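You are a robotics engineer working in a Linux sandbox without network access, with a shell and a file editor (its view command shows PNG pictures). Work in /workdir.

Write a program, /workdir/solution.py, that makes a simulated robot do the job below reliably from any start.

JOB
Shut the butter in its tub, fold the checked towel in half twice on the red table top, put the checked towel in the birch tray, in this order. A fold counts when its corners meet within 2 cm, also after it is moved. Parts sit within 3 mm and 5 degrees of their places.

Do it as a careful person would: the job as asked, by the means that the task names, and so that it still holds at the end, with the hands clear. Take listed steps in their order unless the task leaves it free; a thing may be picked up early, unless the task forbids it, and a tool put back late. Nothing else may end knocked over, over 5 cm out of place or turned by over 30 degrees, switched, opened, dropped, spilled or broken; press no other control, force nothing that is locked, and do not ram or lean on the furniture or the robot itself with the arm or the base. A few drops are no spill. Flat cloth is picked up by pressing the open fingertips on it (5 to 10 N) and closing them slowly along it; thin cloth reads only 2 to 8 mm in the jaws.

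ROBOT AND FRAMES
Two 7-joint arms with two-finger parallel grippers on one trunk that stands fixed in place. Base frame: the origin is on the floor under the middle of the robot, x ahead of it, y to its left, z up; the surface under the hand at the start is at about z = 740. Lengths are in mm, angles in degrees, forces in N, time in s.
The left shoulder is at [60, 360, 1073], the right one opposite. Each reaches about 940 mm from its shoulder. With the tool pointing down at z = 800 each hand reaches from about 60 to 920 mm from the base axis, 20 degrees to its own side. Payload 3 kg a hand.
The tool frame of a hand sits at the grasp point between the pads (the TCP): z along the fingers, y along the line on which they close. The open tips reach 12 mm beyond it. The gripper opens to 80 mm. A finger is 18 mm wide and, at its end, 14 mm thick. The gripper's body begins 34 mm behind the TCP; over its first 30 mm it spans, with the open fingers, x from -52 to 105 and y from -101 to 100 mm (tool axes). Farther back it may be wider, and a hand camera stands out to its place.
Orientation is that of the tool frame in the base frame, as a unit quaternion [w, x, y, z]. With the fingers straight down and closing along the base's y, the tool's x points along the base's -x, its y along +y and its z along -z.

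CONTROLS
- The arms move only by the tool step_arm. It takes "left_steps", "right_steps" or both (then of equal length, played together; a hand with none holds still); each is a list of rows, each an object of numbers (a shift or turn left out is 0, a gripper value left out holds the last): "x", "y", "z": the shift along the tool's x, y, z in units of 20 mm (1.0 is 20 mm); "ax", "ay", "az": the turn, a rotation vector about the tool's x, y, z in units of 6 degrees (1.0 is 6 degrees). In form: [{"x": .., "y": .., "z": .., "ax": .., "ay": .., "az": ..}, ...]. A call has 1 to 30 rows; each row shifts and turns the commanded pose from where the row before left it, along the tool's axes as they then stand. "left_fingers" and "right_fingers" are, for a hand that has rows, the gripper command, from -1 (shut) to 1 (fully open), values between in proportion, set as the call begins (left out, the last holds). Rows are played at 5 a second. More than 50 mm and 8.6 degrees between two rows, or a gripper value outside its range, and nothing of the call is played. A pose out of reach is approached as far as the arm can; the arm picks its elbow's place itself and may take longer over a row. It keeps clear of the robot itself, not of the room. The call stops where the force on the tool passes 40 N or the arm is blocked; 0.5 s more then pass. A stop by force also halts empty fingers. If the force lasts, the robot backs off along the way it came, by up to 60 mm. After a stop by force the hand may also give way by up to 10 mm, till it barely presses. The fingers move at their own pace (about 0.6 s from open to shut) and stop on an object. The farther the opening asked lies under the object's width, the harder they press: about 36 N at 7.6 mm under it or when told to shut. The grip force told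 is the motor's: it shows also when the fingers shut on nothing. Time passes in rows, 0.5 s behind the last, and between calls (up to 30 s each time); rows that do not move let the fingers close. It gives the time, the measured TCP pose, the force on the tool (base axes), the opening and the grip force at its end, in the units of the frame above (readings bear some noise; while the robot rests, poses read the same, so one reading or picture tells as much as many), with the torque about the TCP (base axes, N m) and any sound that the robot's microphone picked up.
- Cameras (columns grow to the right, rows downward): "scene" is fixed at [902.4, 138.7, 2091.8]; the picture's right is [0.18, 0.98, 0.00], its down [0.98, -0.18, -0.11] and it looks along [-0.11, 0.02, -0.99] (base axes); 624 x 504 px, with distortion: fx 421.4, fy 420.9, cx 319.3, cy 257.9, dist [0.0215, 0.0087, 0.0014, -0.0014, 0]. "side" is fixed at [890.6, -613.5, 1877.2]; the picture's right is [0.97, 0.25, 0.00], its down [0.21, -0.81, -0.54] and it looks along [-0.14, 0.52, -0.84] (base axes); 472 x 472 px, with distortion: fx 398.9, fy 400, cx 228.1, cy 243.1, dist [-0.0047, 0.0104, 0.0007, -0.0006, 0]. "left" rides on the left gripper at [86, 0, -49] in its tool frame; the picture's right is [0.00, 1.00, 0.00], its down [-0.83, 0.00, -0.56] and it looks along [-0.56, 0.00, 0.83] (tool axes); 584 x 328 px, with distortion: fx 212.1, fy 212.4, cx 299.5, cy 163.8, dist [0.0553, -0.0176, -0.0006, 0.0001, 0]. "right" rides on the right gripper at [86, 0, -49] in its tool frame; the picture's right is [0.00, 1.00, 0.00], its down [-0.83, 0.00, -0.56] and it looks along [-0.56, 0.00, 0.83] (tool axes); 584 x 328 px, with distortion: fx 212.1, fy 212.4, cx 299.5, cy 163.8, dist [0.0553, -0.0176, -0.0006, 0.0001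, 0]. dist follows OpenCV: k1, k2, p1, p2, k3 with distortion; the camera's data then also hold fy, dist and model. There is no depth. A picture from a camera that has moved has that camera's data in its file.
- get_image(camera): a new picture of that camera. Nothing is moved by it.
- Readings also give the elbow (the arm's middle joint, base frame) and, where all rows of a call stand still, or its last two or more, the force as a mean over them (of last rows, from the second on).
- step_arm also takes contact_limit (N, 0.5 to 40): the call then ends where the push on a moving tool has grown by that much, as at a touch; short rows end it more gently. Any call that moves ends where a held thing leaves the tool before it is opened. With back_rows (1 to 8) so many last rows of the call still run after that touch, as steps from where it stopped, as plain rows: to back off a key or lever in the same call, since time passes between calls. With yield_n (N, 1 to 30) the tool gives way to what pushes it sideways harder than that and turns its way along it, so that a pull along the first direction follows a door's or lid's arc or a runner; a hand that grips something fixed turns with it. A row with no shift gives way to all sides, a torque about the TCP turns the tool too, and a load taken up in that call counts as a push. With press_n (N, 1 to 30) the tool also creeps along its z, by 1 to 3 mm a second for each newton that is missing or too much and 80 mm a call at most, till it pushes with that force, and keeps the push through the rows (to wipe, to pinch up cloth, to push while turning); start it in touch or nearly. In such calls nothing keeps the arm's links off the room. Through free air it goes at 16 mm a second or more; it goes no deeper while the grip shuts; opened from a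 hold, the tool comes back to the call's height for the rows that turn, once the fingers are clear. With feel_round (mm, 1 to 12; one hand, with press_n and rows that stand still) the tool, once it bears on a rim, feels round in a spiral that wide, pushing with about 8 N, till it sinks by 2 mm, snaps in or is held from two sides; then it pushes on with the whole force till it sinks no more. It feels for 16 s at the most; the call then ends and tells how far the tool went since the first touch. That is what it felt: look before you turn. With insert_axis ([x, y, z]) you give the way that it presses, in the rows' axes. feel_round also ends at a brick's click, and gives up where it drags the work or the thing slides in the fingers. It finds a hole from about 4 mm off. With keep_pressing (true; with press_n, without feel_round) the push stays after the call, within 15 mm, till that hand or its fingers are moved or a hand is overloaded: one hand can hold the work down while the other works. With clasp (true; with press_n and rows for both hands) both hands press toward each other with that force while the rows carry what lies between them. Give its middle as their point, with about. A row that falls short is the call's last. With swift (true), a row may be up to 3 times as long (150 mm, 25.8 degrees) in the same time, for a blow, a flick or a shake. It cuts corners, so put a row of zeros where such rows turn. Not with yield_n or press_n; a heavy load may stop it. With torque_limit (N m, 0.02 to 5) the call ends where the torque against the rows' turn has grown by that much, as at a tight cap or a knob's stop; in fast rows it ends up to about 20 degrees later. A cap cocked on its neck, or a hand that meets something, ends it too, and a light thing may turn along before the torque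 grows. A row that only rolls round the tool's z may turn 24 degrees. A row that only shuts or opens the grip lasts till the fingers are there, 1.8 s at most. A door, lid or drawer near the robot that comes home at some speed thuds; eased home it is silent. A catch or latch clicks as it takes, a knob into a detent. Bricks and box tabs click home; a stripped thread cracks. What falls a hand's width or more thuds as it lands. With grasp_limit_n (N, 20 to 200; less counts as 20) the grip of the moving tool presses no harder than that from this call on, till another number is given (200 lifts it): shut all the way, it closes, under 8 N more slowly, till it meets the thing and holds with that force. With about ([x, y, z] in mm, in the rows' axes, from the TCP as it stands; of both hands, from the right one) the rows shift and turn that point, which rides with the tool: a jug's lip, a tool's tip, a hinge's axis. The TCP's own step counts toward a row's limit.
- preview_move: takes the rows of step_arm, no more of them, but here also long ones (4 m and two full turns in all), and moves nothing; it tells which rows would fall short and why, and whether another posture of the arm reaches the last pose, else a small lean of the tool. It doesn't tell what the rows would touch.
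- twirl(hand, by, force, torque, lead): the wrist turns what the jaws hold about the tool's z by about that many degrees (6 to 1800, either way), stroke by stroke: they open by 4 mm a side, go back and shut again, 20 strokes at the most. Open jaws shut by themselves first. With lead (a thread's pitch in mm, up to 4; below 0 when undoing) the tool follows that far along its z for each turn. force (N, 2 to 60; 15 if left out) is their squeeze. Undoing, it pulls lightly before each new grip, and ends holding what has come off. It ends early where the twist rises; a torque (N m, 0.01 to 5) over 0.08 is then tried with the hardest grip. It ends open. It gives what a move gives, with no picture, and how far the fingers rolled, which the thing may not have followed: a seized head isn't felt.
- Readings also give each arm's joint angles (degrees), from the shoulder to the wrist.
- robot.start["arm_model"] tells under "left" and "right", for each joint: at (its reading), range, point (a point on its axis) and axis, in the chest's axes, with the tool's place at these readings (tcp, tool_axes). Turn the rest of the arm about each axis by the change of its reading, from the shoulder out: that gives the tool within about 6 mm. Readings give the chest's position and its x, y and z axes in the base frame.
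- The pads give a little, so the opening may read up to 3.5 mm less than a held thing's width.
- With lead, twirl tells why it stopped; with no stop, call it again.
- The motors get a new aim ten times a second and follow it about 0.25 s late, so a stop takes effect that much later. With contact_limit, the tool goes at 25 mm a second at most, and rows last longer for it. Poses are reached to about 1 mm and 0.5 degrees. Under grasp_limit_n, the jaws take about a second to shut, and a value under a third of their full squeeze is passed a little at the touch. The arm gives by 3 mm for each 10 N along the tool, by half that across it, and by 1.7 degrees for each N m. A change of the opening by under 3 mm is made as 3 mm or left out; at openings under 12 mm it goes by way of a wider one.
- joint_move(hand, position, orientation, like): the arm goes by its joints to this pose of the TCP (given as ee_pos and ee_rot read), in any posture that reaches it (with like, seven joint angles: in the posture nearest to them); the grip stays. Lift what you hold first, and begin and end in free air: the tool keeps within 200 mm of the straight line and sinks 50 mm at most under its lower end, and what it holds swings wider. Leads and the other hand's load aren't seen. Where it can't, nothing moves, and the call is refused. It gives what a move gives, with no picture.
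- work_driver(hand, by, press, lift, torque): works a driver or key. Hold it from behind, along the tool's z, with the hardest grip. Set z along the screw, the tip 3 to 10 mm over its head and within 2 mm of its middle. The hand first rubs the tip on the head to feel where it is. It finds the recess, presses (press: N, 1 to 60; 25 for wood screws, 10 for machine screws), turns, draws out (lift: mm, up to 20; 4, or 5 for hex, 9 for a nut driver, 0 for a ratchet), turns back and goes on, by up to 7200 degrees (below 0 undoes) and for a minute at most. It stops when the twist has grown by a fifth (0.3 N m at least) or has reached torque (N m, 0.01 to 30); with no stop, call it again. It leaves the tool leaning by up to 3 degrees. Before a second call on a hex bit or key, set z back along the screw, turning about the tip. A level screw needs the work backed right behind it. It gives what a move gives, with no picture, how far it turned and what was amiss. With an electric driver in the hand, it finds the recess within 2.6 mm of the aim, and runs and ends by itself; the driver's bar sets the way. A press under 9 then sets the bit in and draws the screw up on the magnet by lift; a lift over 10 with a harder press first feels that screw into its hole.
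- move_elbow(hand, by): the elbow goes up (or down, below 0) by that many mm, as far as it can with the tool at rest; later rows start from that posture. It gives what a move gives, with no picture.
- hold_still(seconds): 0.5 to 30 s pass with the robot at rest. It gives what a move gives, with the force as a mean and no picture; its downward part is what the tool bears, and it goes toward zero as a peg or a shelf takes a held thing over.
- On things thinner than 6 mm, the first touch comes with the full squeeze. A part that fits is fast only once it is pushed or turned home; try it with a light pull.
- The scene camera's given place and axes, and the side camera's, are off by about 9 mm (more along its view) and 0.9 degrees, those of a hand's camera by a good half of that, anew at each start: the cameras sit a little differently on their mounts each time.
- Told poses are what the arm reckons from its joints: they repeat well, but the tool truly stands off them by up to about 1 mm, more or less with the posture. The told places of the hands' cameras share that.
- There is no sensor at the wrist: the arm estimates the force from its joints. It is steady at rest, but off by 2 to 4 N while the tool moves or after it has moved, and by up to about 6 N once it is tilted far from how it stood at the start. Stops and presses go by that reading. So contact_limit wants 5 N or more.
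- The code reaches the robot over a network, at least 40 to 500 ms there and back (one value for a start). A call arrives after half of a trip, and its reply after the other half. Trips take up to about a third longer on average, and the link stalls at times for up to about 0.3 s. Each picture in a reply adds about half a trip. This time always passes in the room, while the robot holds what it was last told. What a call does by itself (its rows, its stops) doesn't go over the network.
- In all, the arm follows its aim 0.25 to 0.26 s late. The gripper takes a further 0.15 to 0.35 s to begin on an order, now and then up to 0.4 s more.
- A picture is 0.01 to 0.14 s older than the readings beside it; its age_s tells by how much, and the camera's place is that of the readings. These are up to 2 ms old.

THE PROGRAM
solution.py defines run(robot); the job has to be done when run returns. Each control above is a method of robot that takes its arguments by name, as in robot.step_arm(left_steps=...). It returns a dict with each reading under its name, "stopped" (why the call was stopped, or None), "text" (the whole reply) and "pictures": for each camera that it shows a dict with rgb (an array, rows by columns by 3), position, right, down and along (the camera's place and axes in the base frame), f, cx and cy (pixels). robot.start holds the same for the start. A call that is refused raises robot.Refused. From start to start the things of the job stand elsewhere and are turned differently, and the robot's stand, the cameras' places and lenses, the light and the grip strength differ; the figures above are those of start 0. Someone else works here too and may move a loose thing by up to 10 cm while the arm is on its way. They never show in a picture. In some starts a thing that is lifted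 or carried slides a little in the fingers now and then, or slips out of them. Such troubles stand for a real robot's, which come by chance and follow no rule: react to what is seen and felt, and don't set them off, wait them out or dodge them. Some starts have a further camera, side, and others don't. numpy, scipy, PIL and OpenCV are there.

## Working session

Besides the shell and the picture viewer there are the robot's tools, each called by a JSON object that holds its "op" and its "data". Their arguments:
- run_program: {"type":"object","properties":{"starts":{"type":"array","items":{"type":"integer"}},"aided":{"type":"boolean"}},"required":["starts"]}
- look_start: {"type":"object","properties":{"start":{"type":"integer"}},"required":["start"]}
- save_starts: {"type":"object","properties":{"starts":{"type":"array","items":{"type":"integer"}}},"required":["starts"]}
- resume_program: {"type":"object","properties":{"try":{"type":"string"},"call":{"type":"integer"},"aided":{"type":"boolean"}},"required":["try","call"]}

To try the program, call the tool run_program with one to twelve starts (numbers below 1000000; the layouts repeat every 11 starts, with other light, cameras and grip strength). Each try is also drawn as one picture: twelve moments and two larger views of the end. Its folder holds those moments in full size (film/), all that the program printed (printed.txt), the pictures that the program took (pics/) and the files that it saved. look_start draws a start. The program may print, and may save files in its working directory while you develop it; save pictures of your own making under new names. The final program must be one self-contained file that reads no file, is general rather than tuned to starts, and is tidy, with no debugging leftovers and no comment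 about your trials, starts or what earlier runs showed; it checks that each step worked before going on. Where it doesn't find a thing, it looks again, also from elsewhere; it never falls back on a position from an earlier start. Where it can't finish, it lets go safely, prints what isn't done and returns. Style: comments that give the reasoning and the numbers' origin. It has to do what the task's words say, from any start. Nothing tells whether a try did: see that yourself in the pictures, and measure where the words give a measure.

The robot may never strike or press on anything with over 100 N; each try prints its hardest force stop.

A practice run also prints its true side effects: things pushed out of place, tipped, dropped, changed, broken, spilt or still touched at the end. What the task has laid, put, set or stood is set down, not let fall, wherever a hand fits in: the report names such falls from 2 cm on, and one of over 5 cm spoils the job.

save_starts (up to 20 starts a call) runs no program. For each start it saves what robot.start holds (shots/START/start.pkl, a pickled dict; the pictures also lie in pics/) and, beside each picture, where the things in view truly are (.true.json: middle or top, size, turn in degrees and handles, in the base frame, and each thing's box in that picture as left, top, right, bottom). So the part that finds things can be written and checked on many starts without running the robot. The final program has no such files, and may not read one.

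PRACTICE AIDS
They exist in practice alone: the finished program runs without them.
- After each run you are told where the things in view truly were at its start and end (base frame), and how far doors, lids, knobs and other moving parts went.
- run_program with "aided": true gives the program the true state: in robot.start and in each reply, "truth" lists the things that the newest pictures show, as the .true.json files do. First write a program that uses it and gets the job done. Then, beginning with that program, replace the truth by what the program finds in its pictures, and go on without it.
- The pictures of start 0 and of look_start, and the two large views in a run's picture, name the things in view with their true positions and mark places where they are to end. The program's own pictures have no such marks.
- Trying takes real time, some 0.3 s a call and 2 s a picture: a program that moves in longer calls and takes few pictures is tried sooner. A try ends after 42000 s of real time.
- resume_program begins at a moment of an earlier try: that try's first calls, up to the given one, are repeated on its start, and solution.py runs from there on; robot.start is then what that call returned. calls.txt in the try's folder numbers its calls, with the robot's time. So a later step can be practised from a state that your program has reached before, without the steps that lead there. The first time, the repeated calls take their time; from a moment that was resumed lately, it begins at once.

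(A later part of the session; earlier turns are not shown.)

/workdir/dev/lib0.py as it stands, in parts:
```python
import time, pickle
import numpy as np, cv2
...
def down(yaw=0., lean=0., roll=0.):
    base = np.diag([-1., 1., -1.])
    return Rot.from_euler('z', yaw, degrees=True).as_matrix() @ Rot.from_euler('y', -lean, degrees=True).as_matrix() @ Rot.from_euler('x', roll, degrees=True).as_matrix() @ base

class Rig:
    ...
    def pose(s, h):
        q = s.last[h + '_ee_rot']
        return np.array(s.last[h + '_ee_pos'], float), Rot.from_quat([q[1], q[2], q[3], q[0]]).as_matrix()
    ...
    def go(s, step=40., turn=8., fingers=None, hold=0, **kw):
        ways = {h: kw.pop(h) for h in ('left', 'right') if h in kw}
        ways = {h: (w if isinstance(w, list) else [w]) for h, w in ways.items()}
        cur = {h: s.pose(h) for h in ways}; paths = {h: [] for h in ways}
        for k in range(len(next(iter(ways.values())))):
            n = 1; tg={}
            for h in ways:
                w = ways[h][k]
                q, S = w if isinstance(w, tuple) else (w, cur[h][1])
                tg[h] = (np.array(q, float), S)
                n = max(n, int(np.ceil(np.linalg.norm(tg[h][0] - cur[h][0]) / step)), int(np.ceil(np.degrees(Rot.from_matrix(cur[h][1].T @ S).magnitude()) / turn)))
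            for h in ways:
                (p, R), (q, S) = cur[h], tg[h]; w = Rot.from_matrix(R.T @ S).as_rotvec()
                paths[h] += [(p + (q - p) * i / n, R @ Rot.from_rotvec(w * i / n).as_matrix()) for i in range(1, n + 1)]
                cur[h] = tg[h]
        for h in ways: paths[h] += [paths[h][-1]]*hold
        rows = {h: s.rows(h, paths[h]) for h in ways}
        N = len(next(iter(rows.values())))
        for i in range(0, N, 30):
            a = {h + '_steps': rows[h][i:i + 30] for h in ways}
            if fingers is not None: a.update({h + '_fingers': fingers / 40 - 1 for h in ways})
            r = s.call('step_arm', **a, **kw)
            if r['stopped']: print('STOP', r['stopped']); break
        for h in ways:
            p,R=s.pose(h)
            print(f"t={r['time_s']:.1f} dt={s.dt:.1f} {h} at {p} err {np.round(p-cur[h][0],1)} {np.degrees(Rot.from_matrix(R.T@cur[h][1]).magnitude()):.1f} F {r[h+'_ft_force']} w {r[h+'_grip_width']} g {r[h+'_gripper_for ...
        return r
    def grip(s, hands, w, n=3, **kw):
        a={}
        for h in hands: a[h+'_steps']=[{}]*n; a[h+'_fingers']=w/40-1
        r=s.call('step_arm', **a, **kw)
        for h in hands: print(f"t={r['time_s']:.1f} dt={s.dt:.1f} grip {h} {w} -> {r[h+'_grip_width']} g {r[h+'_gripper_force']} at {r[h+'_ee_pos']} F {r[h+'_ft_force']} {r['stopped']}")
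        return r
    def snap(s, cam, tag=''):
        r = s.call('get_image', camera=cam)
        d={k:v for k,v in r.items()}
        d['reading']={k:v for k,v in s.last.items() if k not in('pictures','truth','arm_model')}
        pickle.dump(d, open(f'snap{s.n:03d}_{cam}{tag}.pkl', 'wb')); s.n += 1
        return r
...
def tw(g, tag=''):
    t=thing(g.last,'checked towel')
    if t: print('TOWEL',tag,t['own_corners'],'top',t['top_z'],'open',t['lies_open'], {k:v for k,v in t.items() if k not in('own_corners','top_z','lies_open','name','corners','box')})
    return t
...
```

View /workdir/dev/m.png

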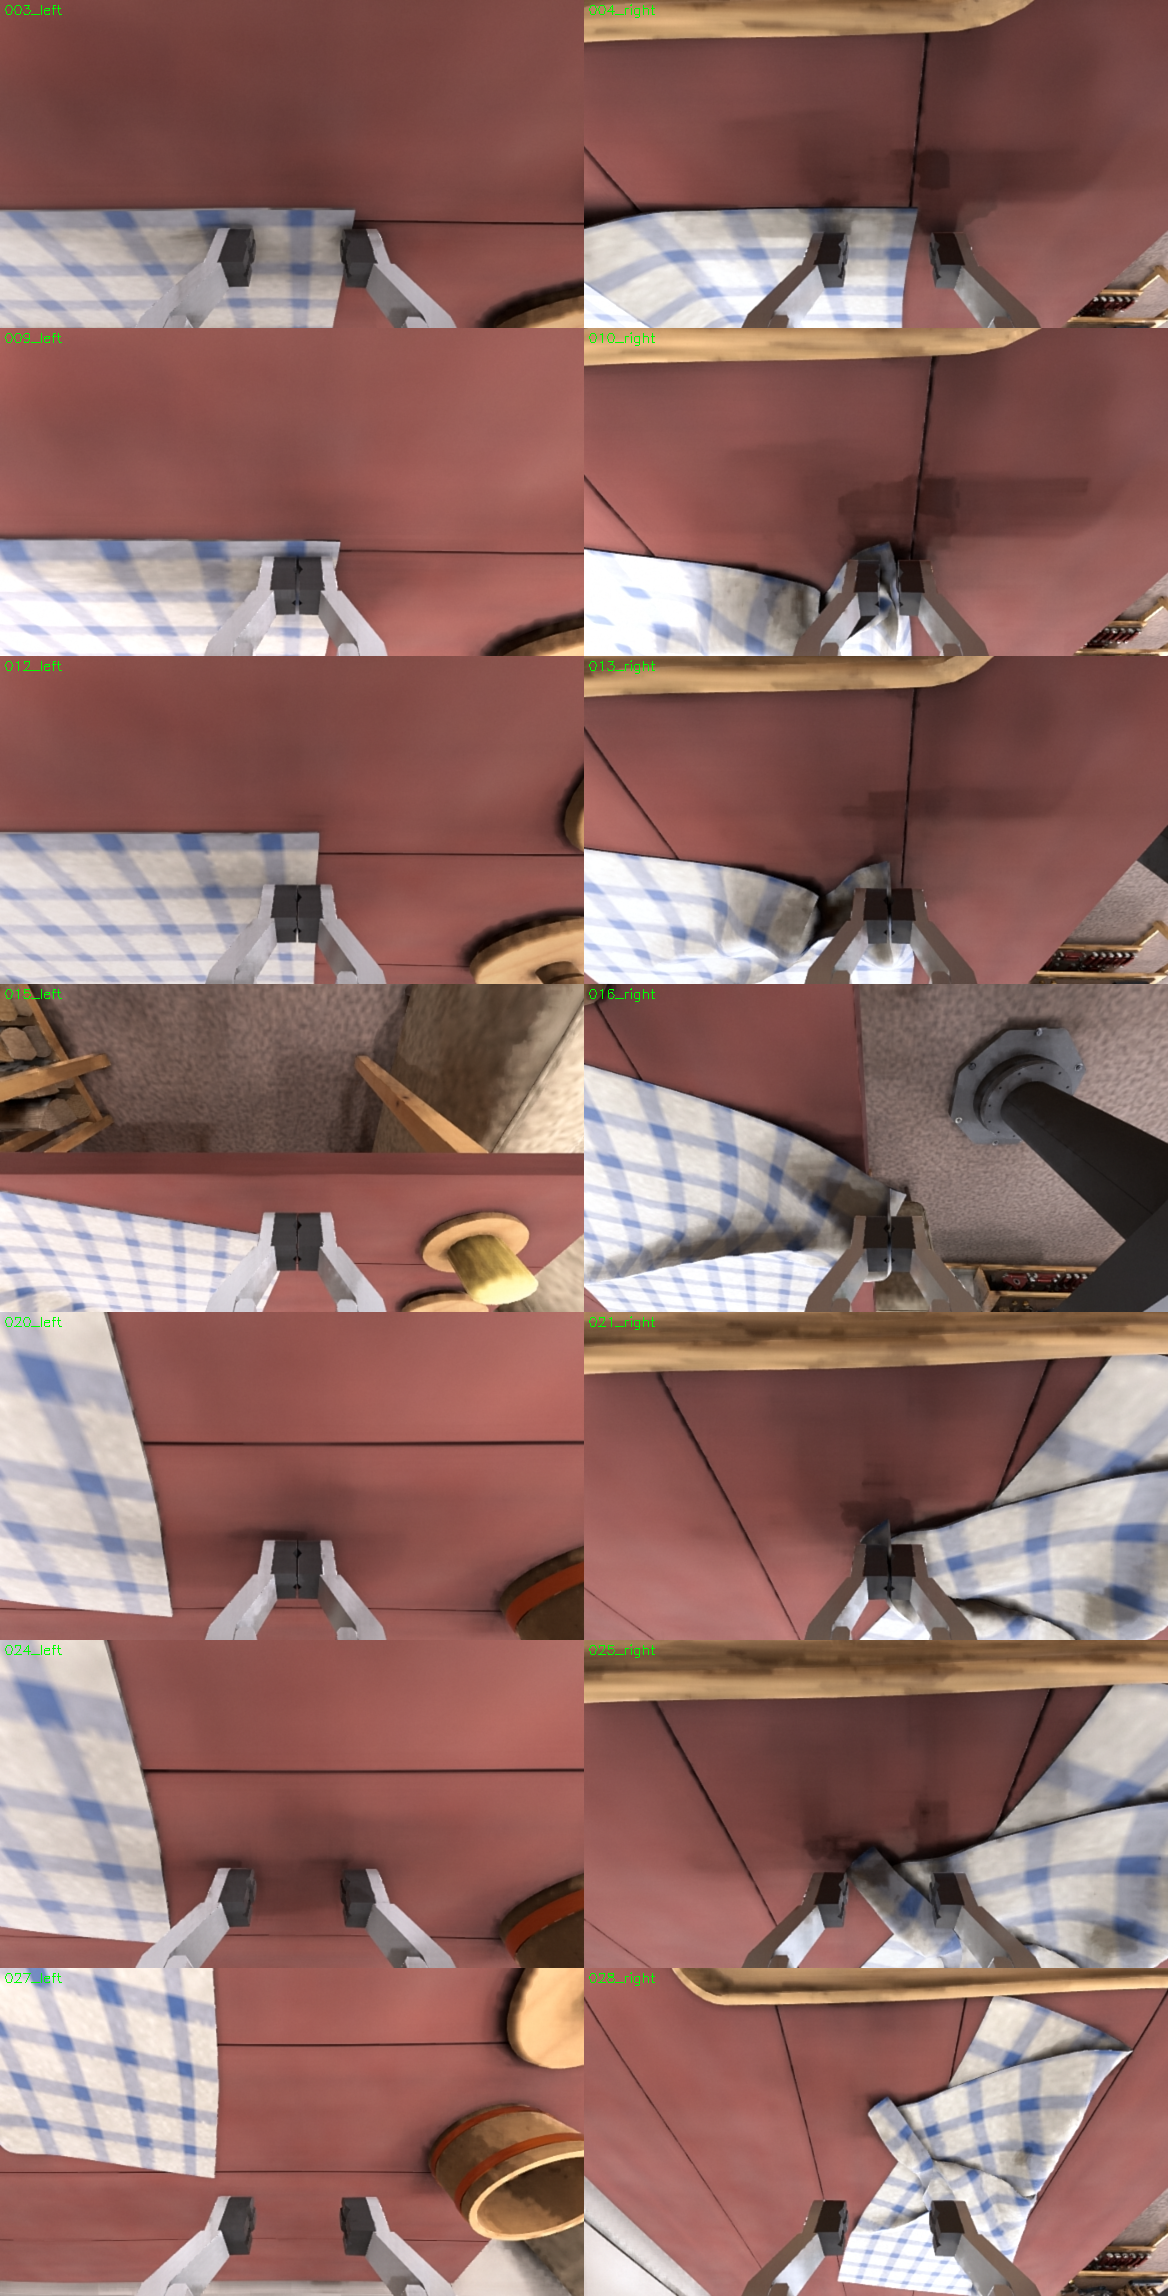

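```bash
cd /workdir; python3 - <<'EOF'
import pickle
m={}
for s in range(20):
    d=pickle.load(open(f'shots/{s}/start.pkl','rb')); m[round(float(d['pictures']['scene']['position'][0]),1)]=s
open('dev/lib0.py','a').write(f"""
def startno(robot):
    return {m}.get(round(float(robot.start['pictures']['scene']['position'][0]),1))
Z=np.array([0,0,1.]);X=np.array([1.,0,0]);Y=np.array([0,1.,0]);B=['left','right']
""")
EOF
cat > dev/e3.py <<'EOF'
def run(robot):
    g=Rig(robot)
    yaw,w,ix,iy={10:(90,40,34,16),5:(90,40,12,16),4:(0,40,14,36),12:(90,26,26,16)}[startno(robot)]
    print('VARIANT',yaw,w,ix,iy)
    L=np.array([625+ix,224-iy,0.]); R=np.array([631+ix,-233+iy,0.])
    g.go(left=(L+Z*850,down(-yaw)), right=(R+Z*850,down(yaw)),fingers=w)
    g.go(left=(L+Z*756), right=(R+Z*756),step=25)
    g.grip(B,w,n=4,press_n=7)
    g.grip(B,0,n=6,press_n=7)
    tw(g);g.snap('left');g.snap('right')
    g.go(left=(L+Z*790), right=(R+Z*790),step=12)
    tw(g)
    g.go(left=(L+Z*800-110*X), right=(R+Z*800-110*X),step=20)
    g.snap('left');g.snap('right');t=tw(g)
    far=(t['own_corners'][1][0]+t['own_corners'][2][0])/2
    xs=[(L[0]-110+50,850),(far-150,870),(far-70,825),(far-15,775),(far-10,764)]
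    g.go(left=[np.array([x,L[1],z]) for x,z in xs],right=[np.array([x,R[1],z]) for x,z in xs],step=20)
    tw(g);g.snap('left');g.snap('right')
    g.grip(B,40,n=4)
    g.go(left=[np.array([far-10,L[1],850])],right=[np.array([far-10,R[1],850])],step=20)
    tw(g);g.snap('left');g.snap('right')
EOF
cat dev/lib0.py dev/e3.py > solution.py
```

```text
(no output)
```

{"op": "run_program", "data": {"starts": [10,5,4,12], "aided": true}}

```text
start 10: the program ran to its end; ended at 25 s after 17 calls; force stops 0; side effects: none; picture: runs/004_start10/film.png
truly, at the start (base frame, mm): butter tub middle [851.0, 370.0, 770.0], turned -109.0 degrees; fluted butter pat middle [590.0, 354.0, 766.0], turned -101.0 degrees; butter tub lid middle [724.0, 372.0, 759.0], turned -87.0 degrees; checked towel middle [780.0, -5.0, 742.0], its own corners [[631.0, -233.0, 741.0], [929.0, -232.0, 741.0], [933.0, 224.0, 741.0], [625.0, 224.0, 741.0]], 98% lying open; red table top top [820.0, -55.0, 740.0], turned -90.0 degrees; birch tray top [769.0, -416.0, 745.0], turned -88.0 degrees; round butter board middle [590.0, 354.0, 744.0], turned -101.0 degrees; birch tray middle [769.0, -416.0, 754.0], turned -88.0 degrees
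truly, at the end (base frame, mm): butter tub middle [851.0, 370.0, 770.0], turned -109.0 degrees; fluted butter pat middle [590.0, 354.0, 766.0], turned -101.0 degrees; butter tub lid middle [724.0, 372.0, 759.0], turned -87.0 degrees; checked towel middle [777.0, 59.0, 745.0], its own corners [[693.0, -189.0, 743.0], [926.0, -118.0, 741.0], [818.0, 320.0, 741.0], [890.0, 208.0, 741.0]], 59% lying open; red table top top [820.0, -55.0, 740.0], turned -90.0 degrees; birch tray top [769.0, -416.0, 745.0], turned -88.0 degrees; birch tray middle [769.0, -416.0, 754.0], turned -88.0 degrees; round butter board middle [590.0, 354.0, 744.0], turned -101.0 degrees
0] F [-0.4, 3.6, 6.7] None
t=5.9 dt=9.5 grip right 40 -> 40.0 g 0.1 at [665.6, -217.7, 753.5] F [-0.7, 0.5, 6.1] None
t=12.5 dt=57.1 grip left 0 -> 2.8 g 10.2 at [659.8, 206.8, 754.2] F [3.5, 0.8, 5.8] None
t=12.5 dt=57.1 grip right 0 -> 1.5 g 1.7 at [665.4, -217.4, 753.4] F [-1.8, 0.7, 7.8] None
TOWEL  [[645.0, -233.0, 741.0], [940.0, -214.0, 741.0], [913.0, 239.0, 741.0], [644.0, 222.0, 741.0]] top 756.0 open 0.93 {'centre': [777.0, 3.0, 742.0]}
t=14.2 dt=11.9 left at [657.8 209.2 785.6] err [-1.2  1.2 -4.4] 0.1 F [1.1, 1.9, -0.6] w 2.7 g 9.1 J [2.8, 37.8, 11.2, 111.0, -12.5, 32.4, -67.8] pics []
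t=14.2 dt=11.9 right at [ 664.7 -217.4  786.8] err [-0.3 -0.4 -3.2] 0.3 F [0.6, 0.4, -0.9] w 0.0 g 32.0 J [2.5, 38.1, 10.7, 109.9, -12.1, 33.1, -68.9] pics []
TOWEL  [[631.0, -221.0, 741.0], [941.0, -203.0, 741.0], [906.0, 251.0, 741.0], [642.0, 219.0, 762.0]] top 787.0 open 0.94 {'centre': [772.0, 13.0, 744.0]}
t=15.9 dt=14.4 left at [549.  207.1 799.9] err [ 0.  -0.9 -0.1] 0.3 F [2.6, 1.2, -2.0] w 2.7 g 9.6 J [3.4, 24.1, 12.4, 133.9, -13.2, 23.1, -63.3] pics []
t=15.9 dt=14.4 right at [ 555.  -217.1  799.7] err [ 0.  -0.1 -0.3] 0.2 F [0.6, -0.5, 0.0] w 0.0 g 31.6 J [2.6, 24.3, 12.0, 133.4, -12.7, 23.2, -64.9] pics []
TOWEL  [[632.0, -214.0, 741.0], [930.0, -117.0, 741.0], [784.0, 316.0, 741.0], [533.0, 217.0, 776.0]] top 802.0 open 0.96 {'centre': [711.0, 50.0, 745.0]}
t=20.9 dt=38.8 left at [845.7 209.1 764.8] err [-1.3  1.1  0.8] 0.2 F [-0.2, 1.0, 0.6] w 2.9 g 10.7 J [8.5, 83.5, 8.7, 27.0, -9.3, 69.9, -77.4] pics []
t=20.9 dt=38.8 right at [ 846.4 -216.3  763.7] err [-0.6  0.7 -0.3] 0.3 F [0.5, -0.3, 0.1] w 0.0 g 31.3 J [7.1, 81.5, 10.0, 30.9, -10.7, 68.1, -77.4] pics []
TOWEL  [[693.0, -189.0, 742.0], [926.0, -118.0, 741.0], [820.0, 318.0, 741.0], [826.0, 219.0, 749.0]] top 772.0 open 0.57 {'centre': [778.0, 60.0, 746.0]}
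t=23.2 dt=18.7 grip left 40 -> 39.9 g 0.0 at [845.7, 209.1, 763.9] F [0.2, 1.6, -1.0] None
t=23.2 dt=18.7 grip right 40 -> 40.0 g 0.1 at [846.4, -216.6, 763.7] F [0.8, -0.5, 0.3] None
t=25.0 dt=11.0 left at [848.3 207.7 850. ] err [ 1.3 -0.3  0. ] 0.1 F [1.3, 1.8, -3.1] w 39.9 g 0.0 J [8.9, 70.2, 5.3, 38.7, -5.4, 71.4, -77.7] pics []
t=25.0 dt=11.0 right at [ 847.  -216.6  850.4] err [0.  0.4 0.4] 0.2 F [0.7, -0.1, -0.7] w 40.0 g 0.0 J [5.7, 68.2, 10.7, 42.8, -10.6, 69.7, -76.6] pics []
TOWEL  [[693.0, -189.0, 743.0], [926.0, -118.0, 741.0], [818.0, 320.0, 741.0], [890.0, 208.0, 741.0]] top 772.0 open 0.59 {'centre': [777.0, 59.0, 745.0]}

start 5: the program ran to its end; ended at 21 s after 17 calls; force stops 0; side effects: none; picture: runs/004_start5/film.png
truly, at the start (base frame, mm): butter tub middle [843.0, 362.0, 770.0], turned -118.0 degrees; fluted butter pat middle [591.0, 373.0, 766.0], turned -88.0 degrees; butter tub lid middle [710.0, 330.0, 759.0], turned -90.0 degrees; checked towel middle [780.0, -5.0, 742.0], its own corners [[631.0, -233.0, 741.0], [929.0, -232.0, 741.0], [933.0, 224.0, 741.0], [625.0, 224.0, 741.0]], 98% lying open; red table top top [820.0, -55.0, 740.0], turned -90.0 degrees; birch tray top [699.0, -407.0, 745.0], turned -93.0 degrees; round butter board middle [591.0, 373.0, 744.0], turned -88.0 degrees; birch tray middle [699.0, -407.0, 754.0], turned -93.0 degrees
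truly, at the end (base frame, mm): butter tub middle [843.0, 362.0, 770.0], turned -118.0 degrees; fluted butter pat middle [591.0, 373.0, 766.0], turned -88.0 degrees; butter tub lid middle [710.0, 330.0, 759.0], turned -90.0 degrees; checked towel middle [756.0, 48.0, 744.0], its own corners [[619.0, -159.0, 741.0], [908.0, -134.0, 741.0], [786.0, 306.0, 741.0], [856.0, 198.0, 752.0]], 61% lying open; red table top top [820.0, -55.0, 740.0], turned -90.0 degrees; birch tray top [699.0, -407.0, 745.0], turned -93.0 degrees; birch tray middle [699.0, -407.0, 754.0], turned -93.0 degrees; round butter board middle [591.0, 373.0, 744.0], turned -88.0 degrees

t=8.2 dt=20.5 grip left 0 -> 2.0 g 31.3 at [639.4, 206.3, 754.1] F [1.5, -2.4, 7.1] None
t=8.2 dt=20.5 grip right 0 -> 12.0 g 31.2 at [643.7, -216.4, 754.3] F [-2.5, 1.6, 6.9] None
TOWEL  [[639.0, -232.0, 741.0], [910.0, -224.0, 741.0], [906.0, 233.0, 741.0], [639.0, 206.0, 741.0]] top 758.0 open 0.9 {'centre': [760.0, 1.0, 742.0]}
STOP stopped in row 3 (right hand): the held thing left the tool; the commanded pose is now the measured one
t=9.6 dt=9.9 left at [636.8 208.8 767. ] err [ -0.2   0.8 -23. ] 0.5 F [-0.3, -0.2, -1.2] w 2.0 g 30.8 J [3.8, 37.7, 10.2, 114.9, -12.9, 28.4, -66.6] pics []
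t=9.6 dt=9.9 right at [ 642.  -218.1  767.1] err [ -1.   -1.1 -22.9] 0.4 F [-1.4, 1.0, -0.6] w 0.0 g 24.5 J [1.9, 38.2, 11.2, 114.0, -14.3, 29.3, -66.5] pics []
TOWEL  [[616.0, -211.0, 741.0], [908.0, -220.0, 741.0], [908.0, 238.0, 741.0], [636.0, 209.0, 754.0]] top 768.0 open 0.94 {'centre': [758.0, 10.0, 742.0]}
t=11.4 dt=14.6 left at [526.  208.6 799.4] err [-1.   0.6 -0.6] 0.0 F [-0.1, 0.4, -0.8] w 2.0 g 31.3 J [3.7, 21.8, 12.4, 138.2, -12.6, 20.9, -62.9] pics []
t=11.4 dt=14.6 right at [ 532.7 -217.7  799.3] err [-0.3 -0.7 -0.7] 0.2 F [-0.5, 0.7, -0.4] w 0.0 g 24.3 J [1.4, 22.3, 13.4, 137.4, -14.0, 21.5, -63.0] pics []
TOWEL  [[613.0, -212.0, 741.0], [910.0, -134.0, 741.0], [786.0, 304.0, 741.0], [525.0, 209.0, 786.0]] top 800.0 open 0.97 {'centre': [700.0, 44.0, 743.0]}
t=16.7 dt=43.1 left at [839.2 208.  765.5] err [1.2 0.  1.5] 0.1 F [1.2, -0.1, -0.3] w 2.0 g 31.1 J [6.6, 75.5, 10.3, 42.0, -11.1, 63.1, -75.7] pics []
t=16.7 dt=43.1 right at [ 838.4 -216.   764.7] err [0.4 1.  0.7] 0.1 F [-0.3, 0.9, 1.4] w 0.0 g 23.9 J [5.5, 74.9, 11.2, 43.3, -12.2, 62.8, -75.7] pics []
TOWEL  [[620.0, -155.0, 741.0], [908.0, -134.0, 741.0], [786.0, 306.0, 741.0], [839.0, 208.0, 752.0]] top 781.0 open 0.6 {'centre': [757.0, 49.0, 745.0]}
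t=18.9 dt=11.8 grip left 40 -> 40.0 g 0.0 at [839.1, 208.0, 765.3] F [1.4, 0.3, -0.6] None
t=18.9 dt=11.8 grip right 40 -> 40.0 g 0.1 at [838.4, -216.4, 764.2] F [-0.9, 1.1, 1.3] None
t=20.5 dt=3.8 left at [838.  208.  848.5] err [ 0.   0.  -1.5] 0.0 F [0.5, -0.8, -1.5] w 40.0 g 0.0 J [5.6, 64.7, 11.0, 49.7, -10.7, 66.4, -75.2] pics []
t=20.5 dt=3.8 right at [ 837.8 -217.   850.5] err [-0.2  0.   0.5] 0.2 F [0.6, 0.4, -1.6] w 40.0 g 0.1 J [4.4, 64.0, 11.9, 50.8, -11.7, 66.3, -75.3] pics []
TOWEL  [[619.0, -159.0, 741.0], [908.0, -134.0, 741.0], [786.0, 306.0, 741.0], [856.0, 198.0, 752.0]] top 771.0 open 0.61 {'centre': [756.0, 48.0, 744.0]}

start 4: the program ran to its end; ended at 26 s after 17 calls; force stops 0; side effects: none; picture: runs/004_start4/film.png
truly, at the start (base frame, mm): butter tub middle [853.0, 336.0, 770.0], turned -69.0 degrees; fluted butter pat middle [583.0, 374.0, 766.0], turned -94.0 degrees; butter tub lid middle [711.0, 365.0, 759.0], turned -83.0 degrees; checked towel middle [780.0, -5.0, 742.0], its own corners [[631.0, -233.0, 741.0], [929.0, -232.0, 741.0], [933.0, 224.0, 741.0], [625.0, 224.0, 741.0]], 98% lying open; red table top top [820.0, -55.0, 740.0], turned -90.0 degrees; birch tray top [728.0, -390.0, 745.0], turned -76.0 degrees; round butter board middle [583.0, 374.0, 744.0], turned -94.0 degrees; birch tray middle [728.0, -390.0, 754.0], turned -76.0 degrees
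truly, at the end (base frame, mm): butter tub middle [853.0, 336.0, 770.0], turned -69.0 degrees; fluted butter pat middle [583.0, 374.0, 766.0], turned -94.0 degrees; butter tub lid middle [711.0, 365.0, 759.0], turned -83.0 degrees; checked towel middle [748.0, 45.0, 743.0], its own corners [[680.0, -206.0, 742.0], [897.0, -138.0, 741.0], [793.0, 305.0, 741.0], [853.0, 203.0, 755.0]], 62% lying open; red table top top [820.0, -55.0, 740.0], turned -90.0 degrees; birch tray top [728.0, -390.0, 745.0], turned -76.0 degrees; birch tray middle [728.0, -390.0, 754.0], turned -76.0 degrees; round butter board middle [583.0, 374.0, 744.0], turned -94.0 degrees
753.8] F [-0.7, 1.6, 7.7] None
t=5.4 dt=9.2 grip right 40 -> 40.0 g 0.1 at [645.4, -197.1, 753.6] F [-1.2, -1.4, 7.8] None
t=12.1 dt=67.7 grip left 0 -> 2.8 g 3.0 at [639.9, 186.7, 754.0] F [-1.7, 0.9, 7.0] None
t=12.1 dt=67.7 grip right 0 -> 1.6 g 1.7 at [645.8, -197.0, 753.7] F [0.3, -1.4, 5.7] None
TOWEL  [[632.0, -215.0, 741.0], [932.0, -225.0, 741.0], [922.0, 230.0, 741.0], [626.0, 204.0, 741.0]] top 758.0 open 0.95 {'centre': [775.0, -2.0, 742.0]}
t=14.2 dt=16.6 left at [638.7 188.5 787. ] err [-0.3  0.5 -3. ] 0.2 F [-0.8, 0.3, 0.0] w 1.8 g 29.9 J [10.2, 35.4, 6.1, 114.3, -7.2, 30.4, 21.3] pics []
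t=14.2 dt=16.6 right at [ 644.6 -197.4  787.5] err [-0.4 -0.4 -2.5] 0.1 F [-0.3, -0.9, 0.2] w 0.8 g 0.1 J [12.9, 35.6, 2.5, 113.7, -2.8, 30.6, 17.4] pics []
TOWEL  [[616.0, -221.0, 741.0], [931.0, -220.0, 741.0], [916.0, 235.0, 741.0], [628.0, 207.0, 769.0]] top 788.0 open 0.99 {'centre': [768.0, 3.0, 743.0]}
t=16.1 dt=14.4 left at [528.6 188.6 799.9] err [-0.4  0.6 -0.1] 0.0 F [0.3, -1.2, -0.2] w 1.8 g 30.2 J [12.4, 22.1, 6.7, 136.8, -7.3, 21.2, 25.4] pics []
t=16.1 dt=14.4 right at [ 534.7 -196.9  799.8] err [-0.3  0.1 -0.2] 0.0 F [-1.2, -1.0, -0.8] w 0.8 g 0.0 J [15.6, 22.3, 2.9, 136.4, -3.1, 21.1, 21.2] pics []
TOWEL  [[591.0, -208.0, 741.0], [898.0, -138.0, 741.0], [782.0, 302.0, 741.0], [518.0, 207.0, 782.0]] top 801.0 open 0.97 {'centre': [691.0, 43.0, 744.0]}
t=21.3 dt=37.7 left at [830.4 187.8 764.4] err [ 0.4 -0.2  0.4] 0.1 F [0.7, 0.1, 2.1] w 1.8 g 29.6 J [10.4, 72.7, 4.7, 47.0, -5.3, 60.3, 14.2] pics []
t=21.3 dt=37.7 right at [ 829.8 -197.2  764.2] err [-0.2 -0.2  0.2] 0.1 F [-0.3, -1.6, -0.7] w 0.8 g 0.1 J [11.1, 71.5, 1.7, 49.1, -1.8, 59.3, 12.5] pics []
TOWEL  [[676.0, -204.0, 741.0], [897.0, -138.0, 741.0], [794.0, 305.0, 741.0], [819.0, 207.0, 751.0]] top 765.0 open 0.6 {'centre': [749.0, 46.0, 745.0]}
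t=23.8 dt=13.3 grip left 40 -> 39.8 g 0.1 at [830.2, 187.8, 764.0] F [0.8, 0.6, 1.6] None
t=23.8 dt=13.3 grip right 40 -> 39.8 g 0.1 at [829.4, -197.1, 763.0] F [0.2, -1.8, -0.7] None
t=25.5 dt=10.1 left at [830.4 187.7 849.7] err [ 0.4 -0.3 -0.3] 0.1 F [0.8, -0.1, 0.1] w 39.8 g 0.1 J [10.0, 62.5, 4.9, 53.0, -4.9, 64.5, 14.2] pics []
t=25.5 dt=10.1 right at [ 831.2 -196.7  849.7] err [ 1.2  0.3 -0.3] 0.0 F [-0.9, -1.1, -1.3] w 39.8 g 0.0 J [11.0, 62.0, 1.8, 53.6, -1.7, 64.2, 12.6] pics []
TOWEL  [[680.0, -206.0, 742.0], [897.0, -138.0, 741.0], [793.0, 305.0, 741.0], [853.0, 203.0, 755.0]] top 762.0 open 0.62 {'centre': [748.0, 45.0, 743.0]}

start 12: the program ran to its end; ended at 25 s after 17 calls; force stops 0; side effects: none; picture: runs/004_start12/film.png
truly, at the start (base frame, mm): butter tub middle [860.0, 335.0, 770.0], turned -53.0 degrees; fluted butter pat middle [580.0, 341.0, 766.0], turned -80.0 degrees; butter tub lid middle [719.0, 302.0, 759.0], turned -82.0 degrees; checked towel middle [780.0, -5.0, 742.0], its own corners [[631.0, -233.0, 741.0], [929.0, -232.0, 741.0], [933.0, 224.0, 741.0], [625.0, 224.0, 741.0]], 98% lying open; red table top top [820.0, -55.0, 740.0], turned -90.0 degrees; birch tray top [810.0, -401.0, 745.0], turned -84.0 degrees; round butter board middle [580.0, 341.0, 744.0], turned -80.0 degrees; birch tray middle [810.0, -401.0, 754.0], turned -84.0 degrees
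truly, at the end (base frame, mm): butter tub middle [860.0, 335.0, 770.0], turned -53.0 degrees; fluted butter pat middle [580.0, 341.0, 766.0], turned -80.0 degrees; butter tub lid middle [748.0, 347.0, 759.0], turned -82.0 degrees; checked towel middle [779.0, -5.0, 741.0], its own corners [[628.0, -230.0, 741.0], [930.0, -232.0, 741.0], [933.0, 224.0, 741.0], [623.0, 222.0, 741.0]], 98% lying open; red table top top [820.0, -55.0, 740.0], turned -90.0 degrees; birch tray top [810.0, -401.0, 745.0], turned -84.0 degrees; birch tray middle [810.0, -401.0, 754.0], turned -84.0 degrees; round butter board middle [580.0, 341.0, 744.0], turned -80.0 degrees
4.5, 7.1] None
t=6.3 dt=11.7 grip right 26 -> 26.0 g 0.0 at [657.5, -216.5, 754.0] F [-5.0, -0.8, 6.6] None
t=13.0 dt=50.3 grip left 0 -> 0.0 g 19.7 at [651.7, 207.5, 754.1] F [-0.4, 1.0, 7.1] None
t=13.0 dt=50.3 grip right 0 -> 0.0 g 32.6 at [657.5, -216.4, 754.0] F [-2.8, 0.2, 5.6] None
TOWEL  [[636.0, -233.0, 741.0], [930.0, -232.0, 741.0], [933.0, 224.0, 741.0], [631.0, 224.0, 741.0]] top 756.0 open 0.98 {'centre': [780.0, -5.0, 741.0]}
t=14.8 dt=8.8 left at [651.  208.8 786.7] err [ 0.   0.8 -3.3] 0.3 F [0.0, 2.3, -0.9] w 0.0 g 18.7 J [3.4, 36.7, 10.7, 112.7, -12.4, 31.4, -67.4] pics []
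t=14.8 dt=8.8 right at [ 656.  -216.8  787.3] err [-1.   0.2 -2.7] 0.1 F [-0.3, -0.3, -0.2] w 0.0 g 32.3 J [4.6, 36.8, 8.7, 112.0, -9.6, 31.7, -70.3] pics []
TOWEL  [[628.0, -230.0, 741.0], [930.0, -232.0, 741.0], [933.0, 224.0, 741.0], [623.0, 222.0, 741.0]] top 756.0 open 0.98 {'centre': [779.0, -5.0, 741.0]}
t=16.7 dt=4.2 left at [541.  207.4 800.9] err [ 0.  -0.6  0.9] 0.3 F [-0.2, 0.6, 1.7] w 0.0 g 19.6 J [3.9, 23.1, 12.0, 135.7, -12.9, 21.8, -63.1] pics []
t=16.7 dt=4.2 right at [ 547.4 -216.9  799.5] err [ 0.4  0.1 -0.5] 0.2 F [0.0, -1.8, -0.2] w 0.0 g 32.5 J [5.0, 23.4, 9.9, 135.0, -10.1, 22.1, -66.5] pics []
TOWEL  [[628.0, -230.0, 741.0], [930.0, -232.0, 741.0], [933.0, 224.0, 741.0], [623.0, 222.0, 741.0]] top 756.0 open 0.98 {'centre': [779.0, -5.0, 741.0]}
t=21.7 dt=13.6 left at [852.2 209.5 827.6] err [-69.3   1.5  63.6] 0.3 F [-2.0, 2.7, -0.6] w 0.0 g 19.4 J [8.3, 77.9, 8.4, 28.0, -8.5, 74.3, -77.6] pics []
t=21.7 dt=13.6 right at [ 853.9 -217.8  828.8] err [-67.6  -0.8  64.8] 0.2 F [-2.0, 0.3, 0.4] w 0.0 g 32.3 J [8.0, 78.1, 7.6, 27.4, -7.5, 74.7, -78.5] pics []
TOWEL  [[628.0, -230.0, 741.0], [930.0, -232.0, 741.0], [933.0, 224.0, 741.0], [623.0, 222.0, 741.0]] top 756.0 open 0.98 {'centre': [779.0, -5.0, 741.0]}
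t=23.9 dt=6.0 grip left 40 -> 40.0 g 0.1 at [853.0, 208.7, 827.7] F [-0.3, 3.2, -0.5] None
t=23.9 dt=6.0 grip right 40 -> 40.0 g 0.1 at [853.9, -217.8, 828.6] F [-2.1, 0.3, 0.5] None
t=24.8 dt=1.9 left at [853.  208.7 827.7] err [-68.5   0.7 -22.3] 0.0 F [-0.3, 3.3, -0.5] w 40.0 g 0.1 J [8.5, 78.3, 8.3, 27.4, -8.5, 74.4, -77.5] pics []
t=24.8 dt=1.9 right at [ 853.9 -217.8  828.7] err [-67.6  -0.8 -21.3] 0.0 F [-2.1, 0.3, 0.5] w 40.0 g 0.0 J [8.0, 78.1, 7.6, 27.5, -7.5, 74.6, -78.5] pics []
TOWEL  [[628.0, -230.0, 741.0], [930.0, -232.0, 741.0], [933.0, 224.0, 741.0], [623.0, 222.0, 741.0]] top 756.0 open 0.98 {'centre': [779.0, -5.0, 741.0]}
```

```bash
cd /workdir; cat > dev/crop.py <<'EOF'
import sys,cv2,numpy as np
# crop.py out cols scale x0 y0 x1 y1 files...
out,cols,sc=sys.argv[1],int(sys.argv[2]),float(sys.argv[3]); x0,y0,x1,y1=map(int,sys.argv[4:8]); fs=sys.argv[8:]
ims=[cv2.resize(cv2.imread(f)[y0:y1,x0:x1],None,fx=sc,fy=sc,interpolation=cv2.INTER_CUBIC if sc>1 else cv2.INTER_AREA) for f in fs]
for i,f in zip(ims,fs): cv2.putText(i,f.split('/')[1][4:].replace('start','s')+' '+f.split('/')[-1][:-4],(4,14),0,0.45,(0,255,0),1)
while len(ims)%cols: ims.append(np.zeros_like(ims[0]))
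cv2.imwrite(out,np.vstack([np.hstack(ims[k:k+cols]) for k in range(0,len(ims),cols)]))
EOF
F=""; for s in 10 5 4; do P=runs/004_start$s/pics; F="$F $(ls $P/*_left.png $P/*_right.png | sort | sed -n '3,4p;7p;9p')"; done; python3 dev/crop.py dev/m.png 4 1.3 170 130 430 328 $F
```

```text
(no output)
```

View /workdir/dev/m.png

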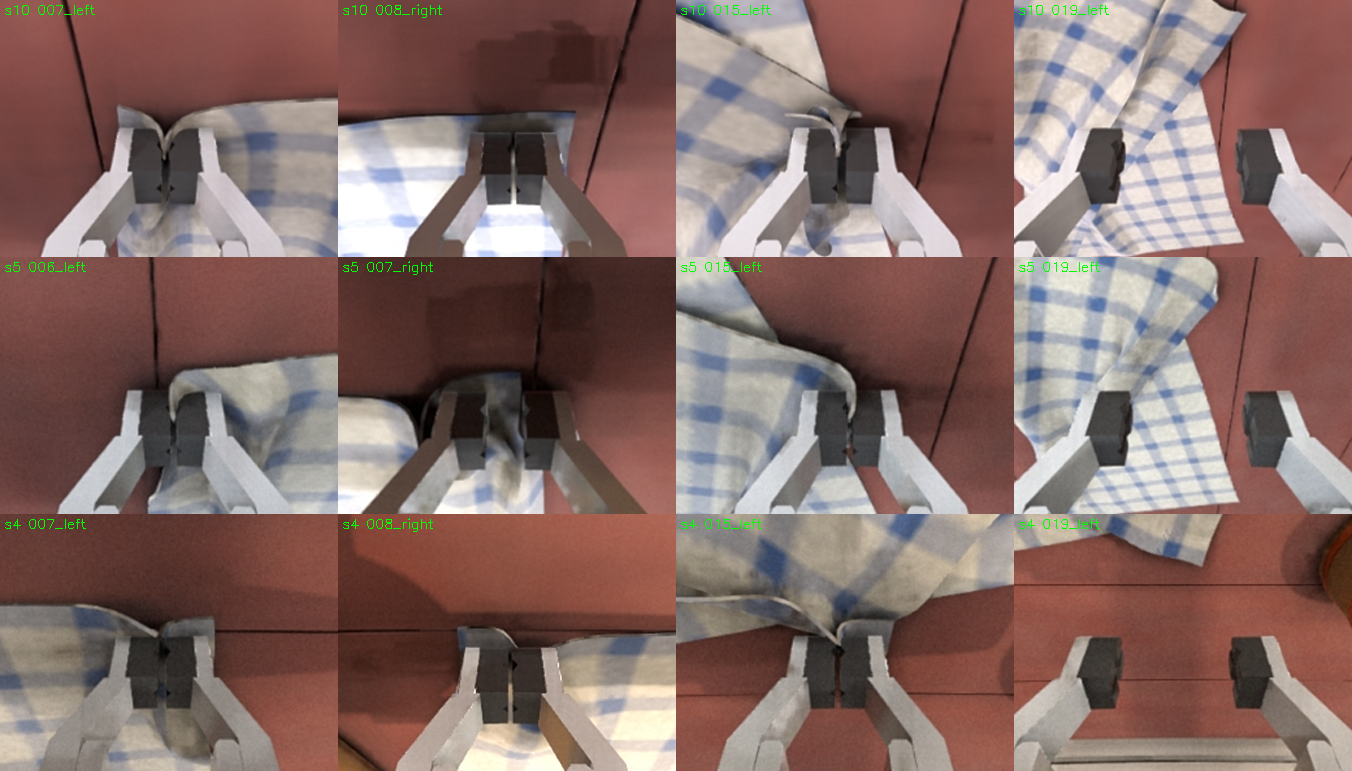

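```bash
cd /workdir; python3 - <<'EOF'
s=open('dev/lib0.py').read()
s=s.replace("import time, pickle","import time, pickle, builtins\n_lf=open('log.txt','w')\ndef print(*a): builtins.print(*a,file=_lf,flush=True)")
s=s.replace(""" J {r[h+'_joint angles']} pics {list(r.get('pictures') or [])}")""",""" ")""")
s=s.replace("print('TOWEL',tag,t['own_corners'],'top',t['top_z'],'open',t['lies_open'], {k:v for k,v in t.items() if k not in('own_corners','top_z','lies_open','name','corners','box')})",
 "c=np.array(t['own_corners']).astype(int); D=lambda i,j:int(np.linalg.norm(c[i]-c[j])); print('TOWEL',tag,c.tolist(),'top',t['top_z'],'open',t['lies_open'],'d01,d32',D(0,1),D(3,2),'d03,d12',D(0,3),D(1,2), {k:v for k,v in t.items() if k not in('own_corners','top_z','lies_open','name','corners','box','centre')})")
open('dev/lib0.py','w').write(s)
EOF
cat > dev/e4.py <<'EOF'
def arc(xf,r,z0,z1,hgt,n=8):
    return [(xf-r*np.cos(a), z0+(z1-z0)*a/np.pi+hgt*np.sin(a)) for a in np.linspace(0,np.pi,n+1)[1:]]
def edge(g):
    L=np.array([640,190,0.]); R=np.array([646,-198,0.])
    g.go(left=(L+Z*850,down(0)), right=(R+Z*850,down(0)),fingers=20)
    L=L+40*X;R=R+40*X
    g.go(left=(L+Z*757), right=(R+Z*757),step=25)
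    g.grip(B,20,n=3,press_n=5)
    z=g.pose('left')[0][2]
    g.go(left=L+Z*z-145*X, right=R+Z*z-145*X,step=12,press_n=5)
    t=tw(g,'dragged')
    g.go(left=L+Z*830-145*X, right=R+Z*830-145*X)
    g.snap('left');g.snap('right')
    c=np.array(t['own_corners']); 
    L=np.array([500,c[3,1]-18,735]);R=np.array([500,c[0,1]+18,735])
    A=55;u=np.array([np.sin(np.radians(A)),0,-np.cos(np.radians(A))])
    ori=lambda a,s: down(0,a)@Rot.from_euler('z',90*s,degrees=True).as_matrix()
    g.go(left=[(L-u*90+Z*30,ori(A,1)),L-u*60],right=[(R-u*90+Z*30,ori(A,-1)),R-u*60],fingers=50)
    g.snap('left');g.snap('right');g.snap('side')
def run(robot):
    g=Rig(robot)
    v={10:(90,60,44,14),5:(90,80,50,14),4:(0,60,10,44),9:(90,60,20,14),15:(135,60,42,42),16:None}[startno(robot)]
    print('VARIANT',v)
    if v is None: return edge(g)
    yaw,w,ix,iy=v
    if yaw==135: yaw=45
    L=np.array([625+ix,224-iy,0.]); R=np.array([631+ix,-233+iy,0.])
    g.go(left=(L+Z*850,down(-yaw if yaw!=45 else 45)), right=(R+Z*850,down(yaw if yaw!=45 else -45)),fingers=w)
    if yaw==90:
        g.go(left=(L+Z*756), right=(R+Z*756),step=25)
        g.grip(B,w,n=4,press_n=7)
        g.grip(B,0,n=6,press_n=7)
    else:
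        g.go(left=(L+Z*756), right=(R+Z*790),step=25)
        g.grip(['left'],w,n=4,press_n=7)
        g.grip(['left'],0,n=6,press_n=7)
        t=tw(g); R=np.array(t['own_corners'][0])*[1,1,0]+[ix,iy,0]
        L=L+[0,-w/2*np.cos(np.radians(yaw)),0]
        g.go(left=(L+Z*765), right=(R+Z*756),step=25)
        g.grip(['right'],w,n=4,press_n=7)
        g.grip(['right'],0,n=6,press_n=7)
    tw(g,'pinched');g.snap('left');g.snap('right')
    g.go(left=(L+Z*780), right=(R+Z*780),step=12)
    tw(g,'lifted')
    x0=490+ix
    g.go(left=np.array([x0,L[1],780]), right=np.array([x0,R[1],780]),step=20)
    t=tw(g,'dragged')
    far=(t['own_corners'][1][0]+t['own_corners'][2][0])/2
    xe=far-ix+10
    xs=arc((x0+xe)/2,(xe-x0)/2,780,766,65)
    g.go(left=[np.array([x,L[1],z]) for x,z in xs],right=[np.array([x,R[1],z]) for x,z in xs],step=25)
    tw(g,'laid');g.snap('left');g.snap('right')
    g.grip(B,50,n=4)
    tw(g,'opened')
    g.go(left=[np.array([xe,L[1],880])],right=[np.array([xe,R[1],880])],step=20)
    tw(g,'end');g.snap('left');g.snap('right')
EOF
cat dev/lib0.py dev/e4.py > solution.py
```

```text
(no output)
```

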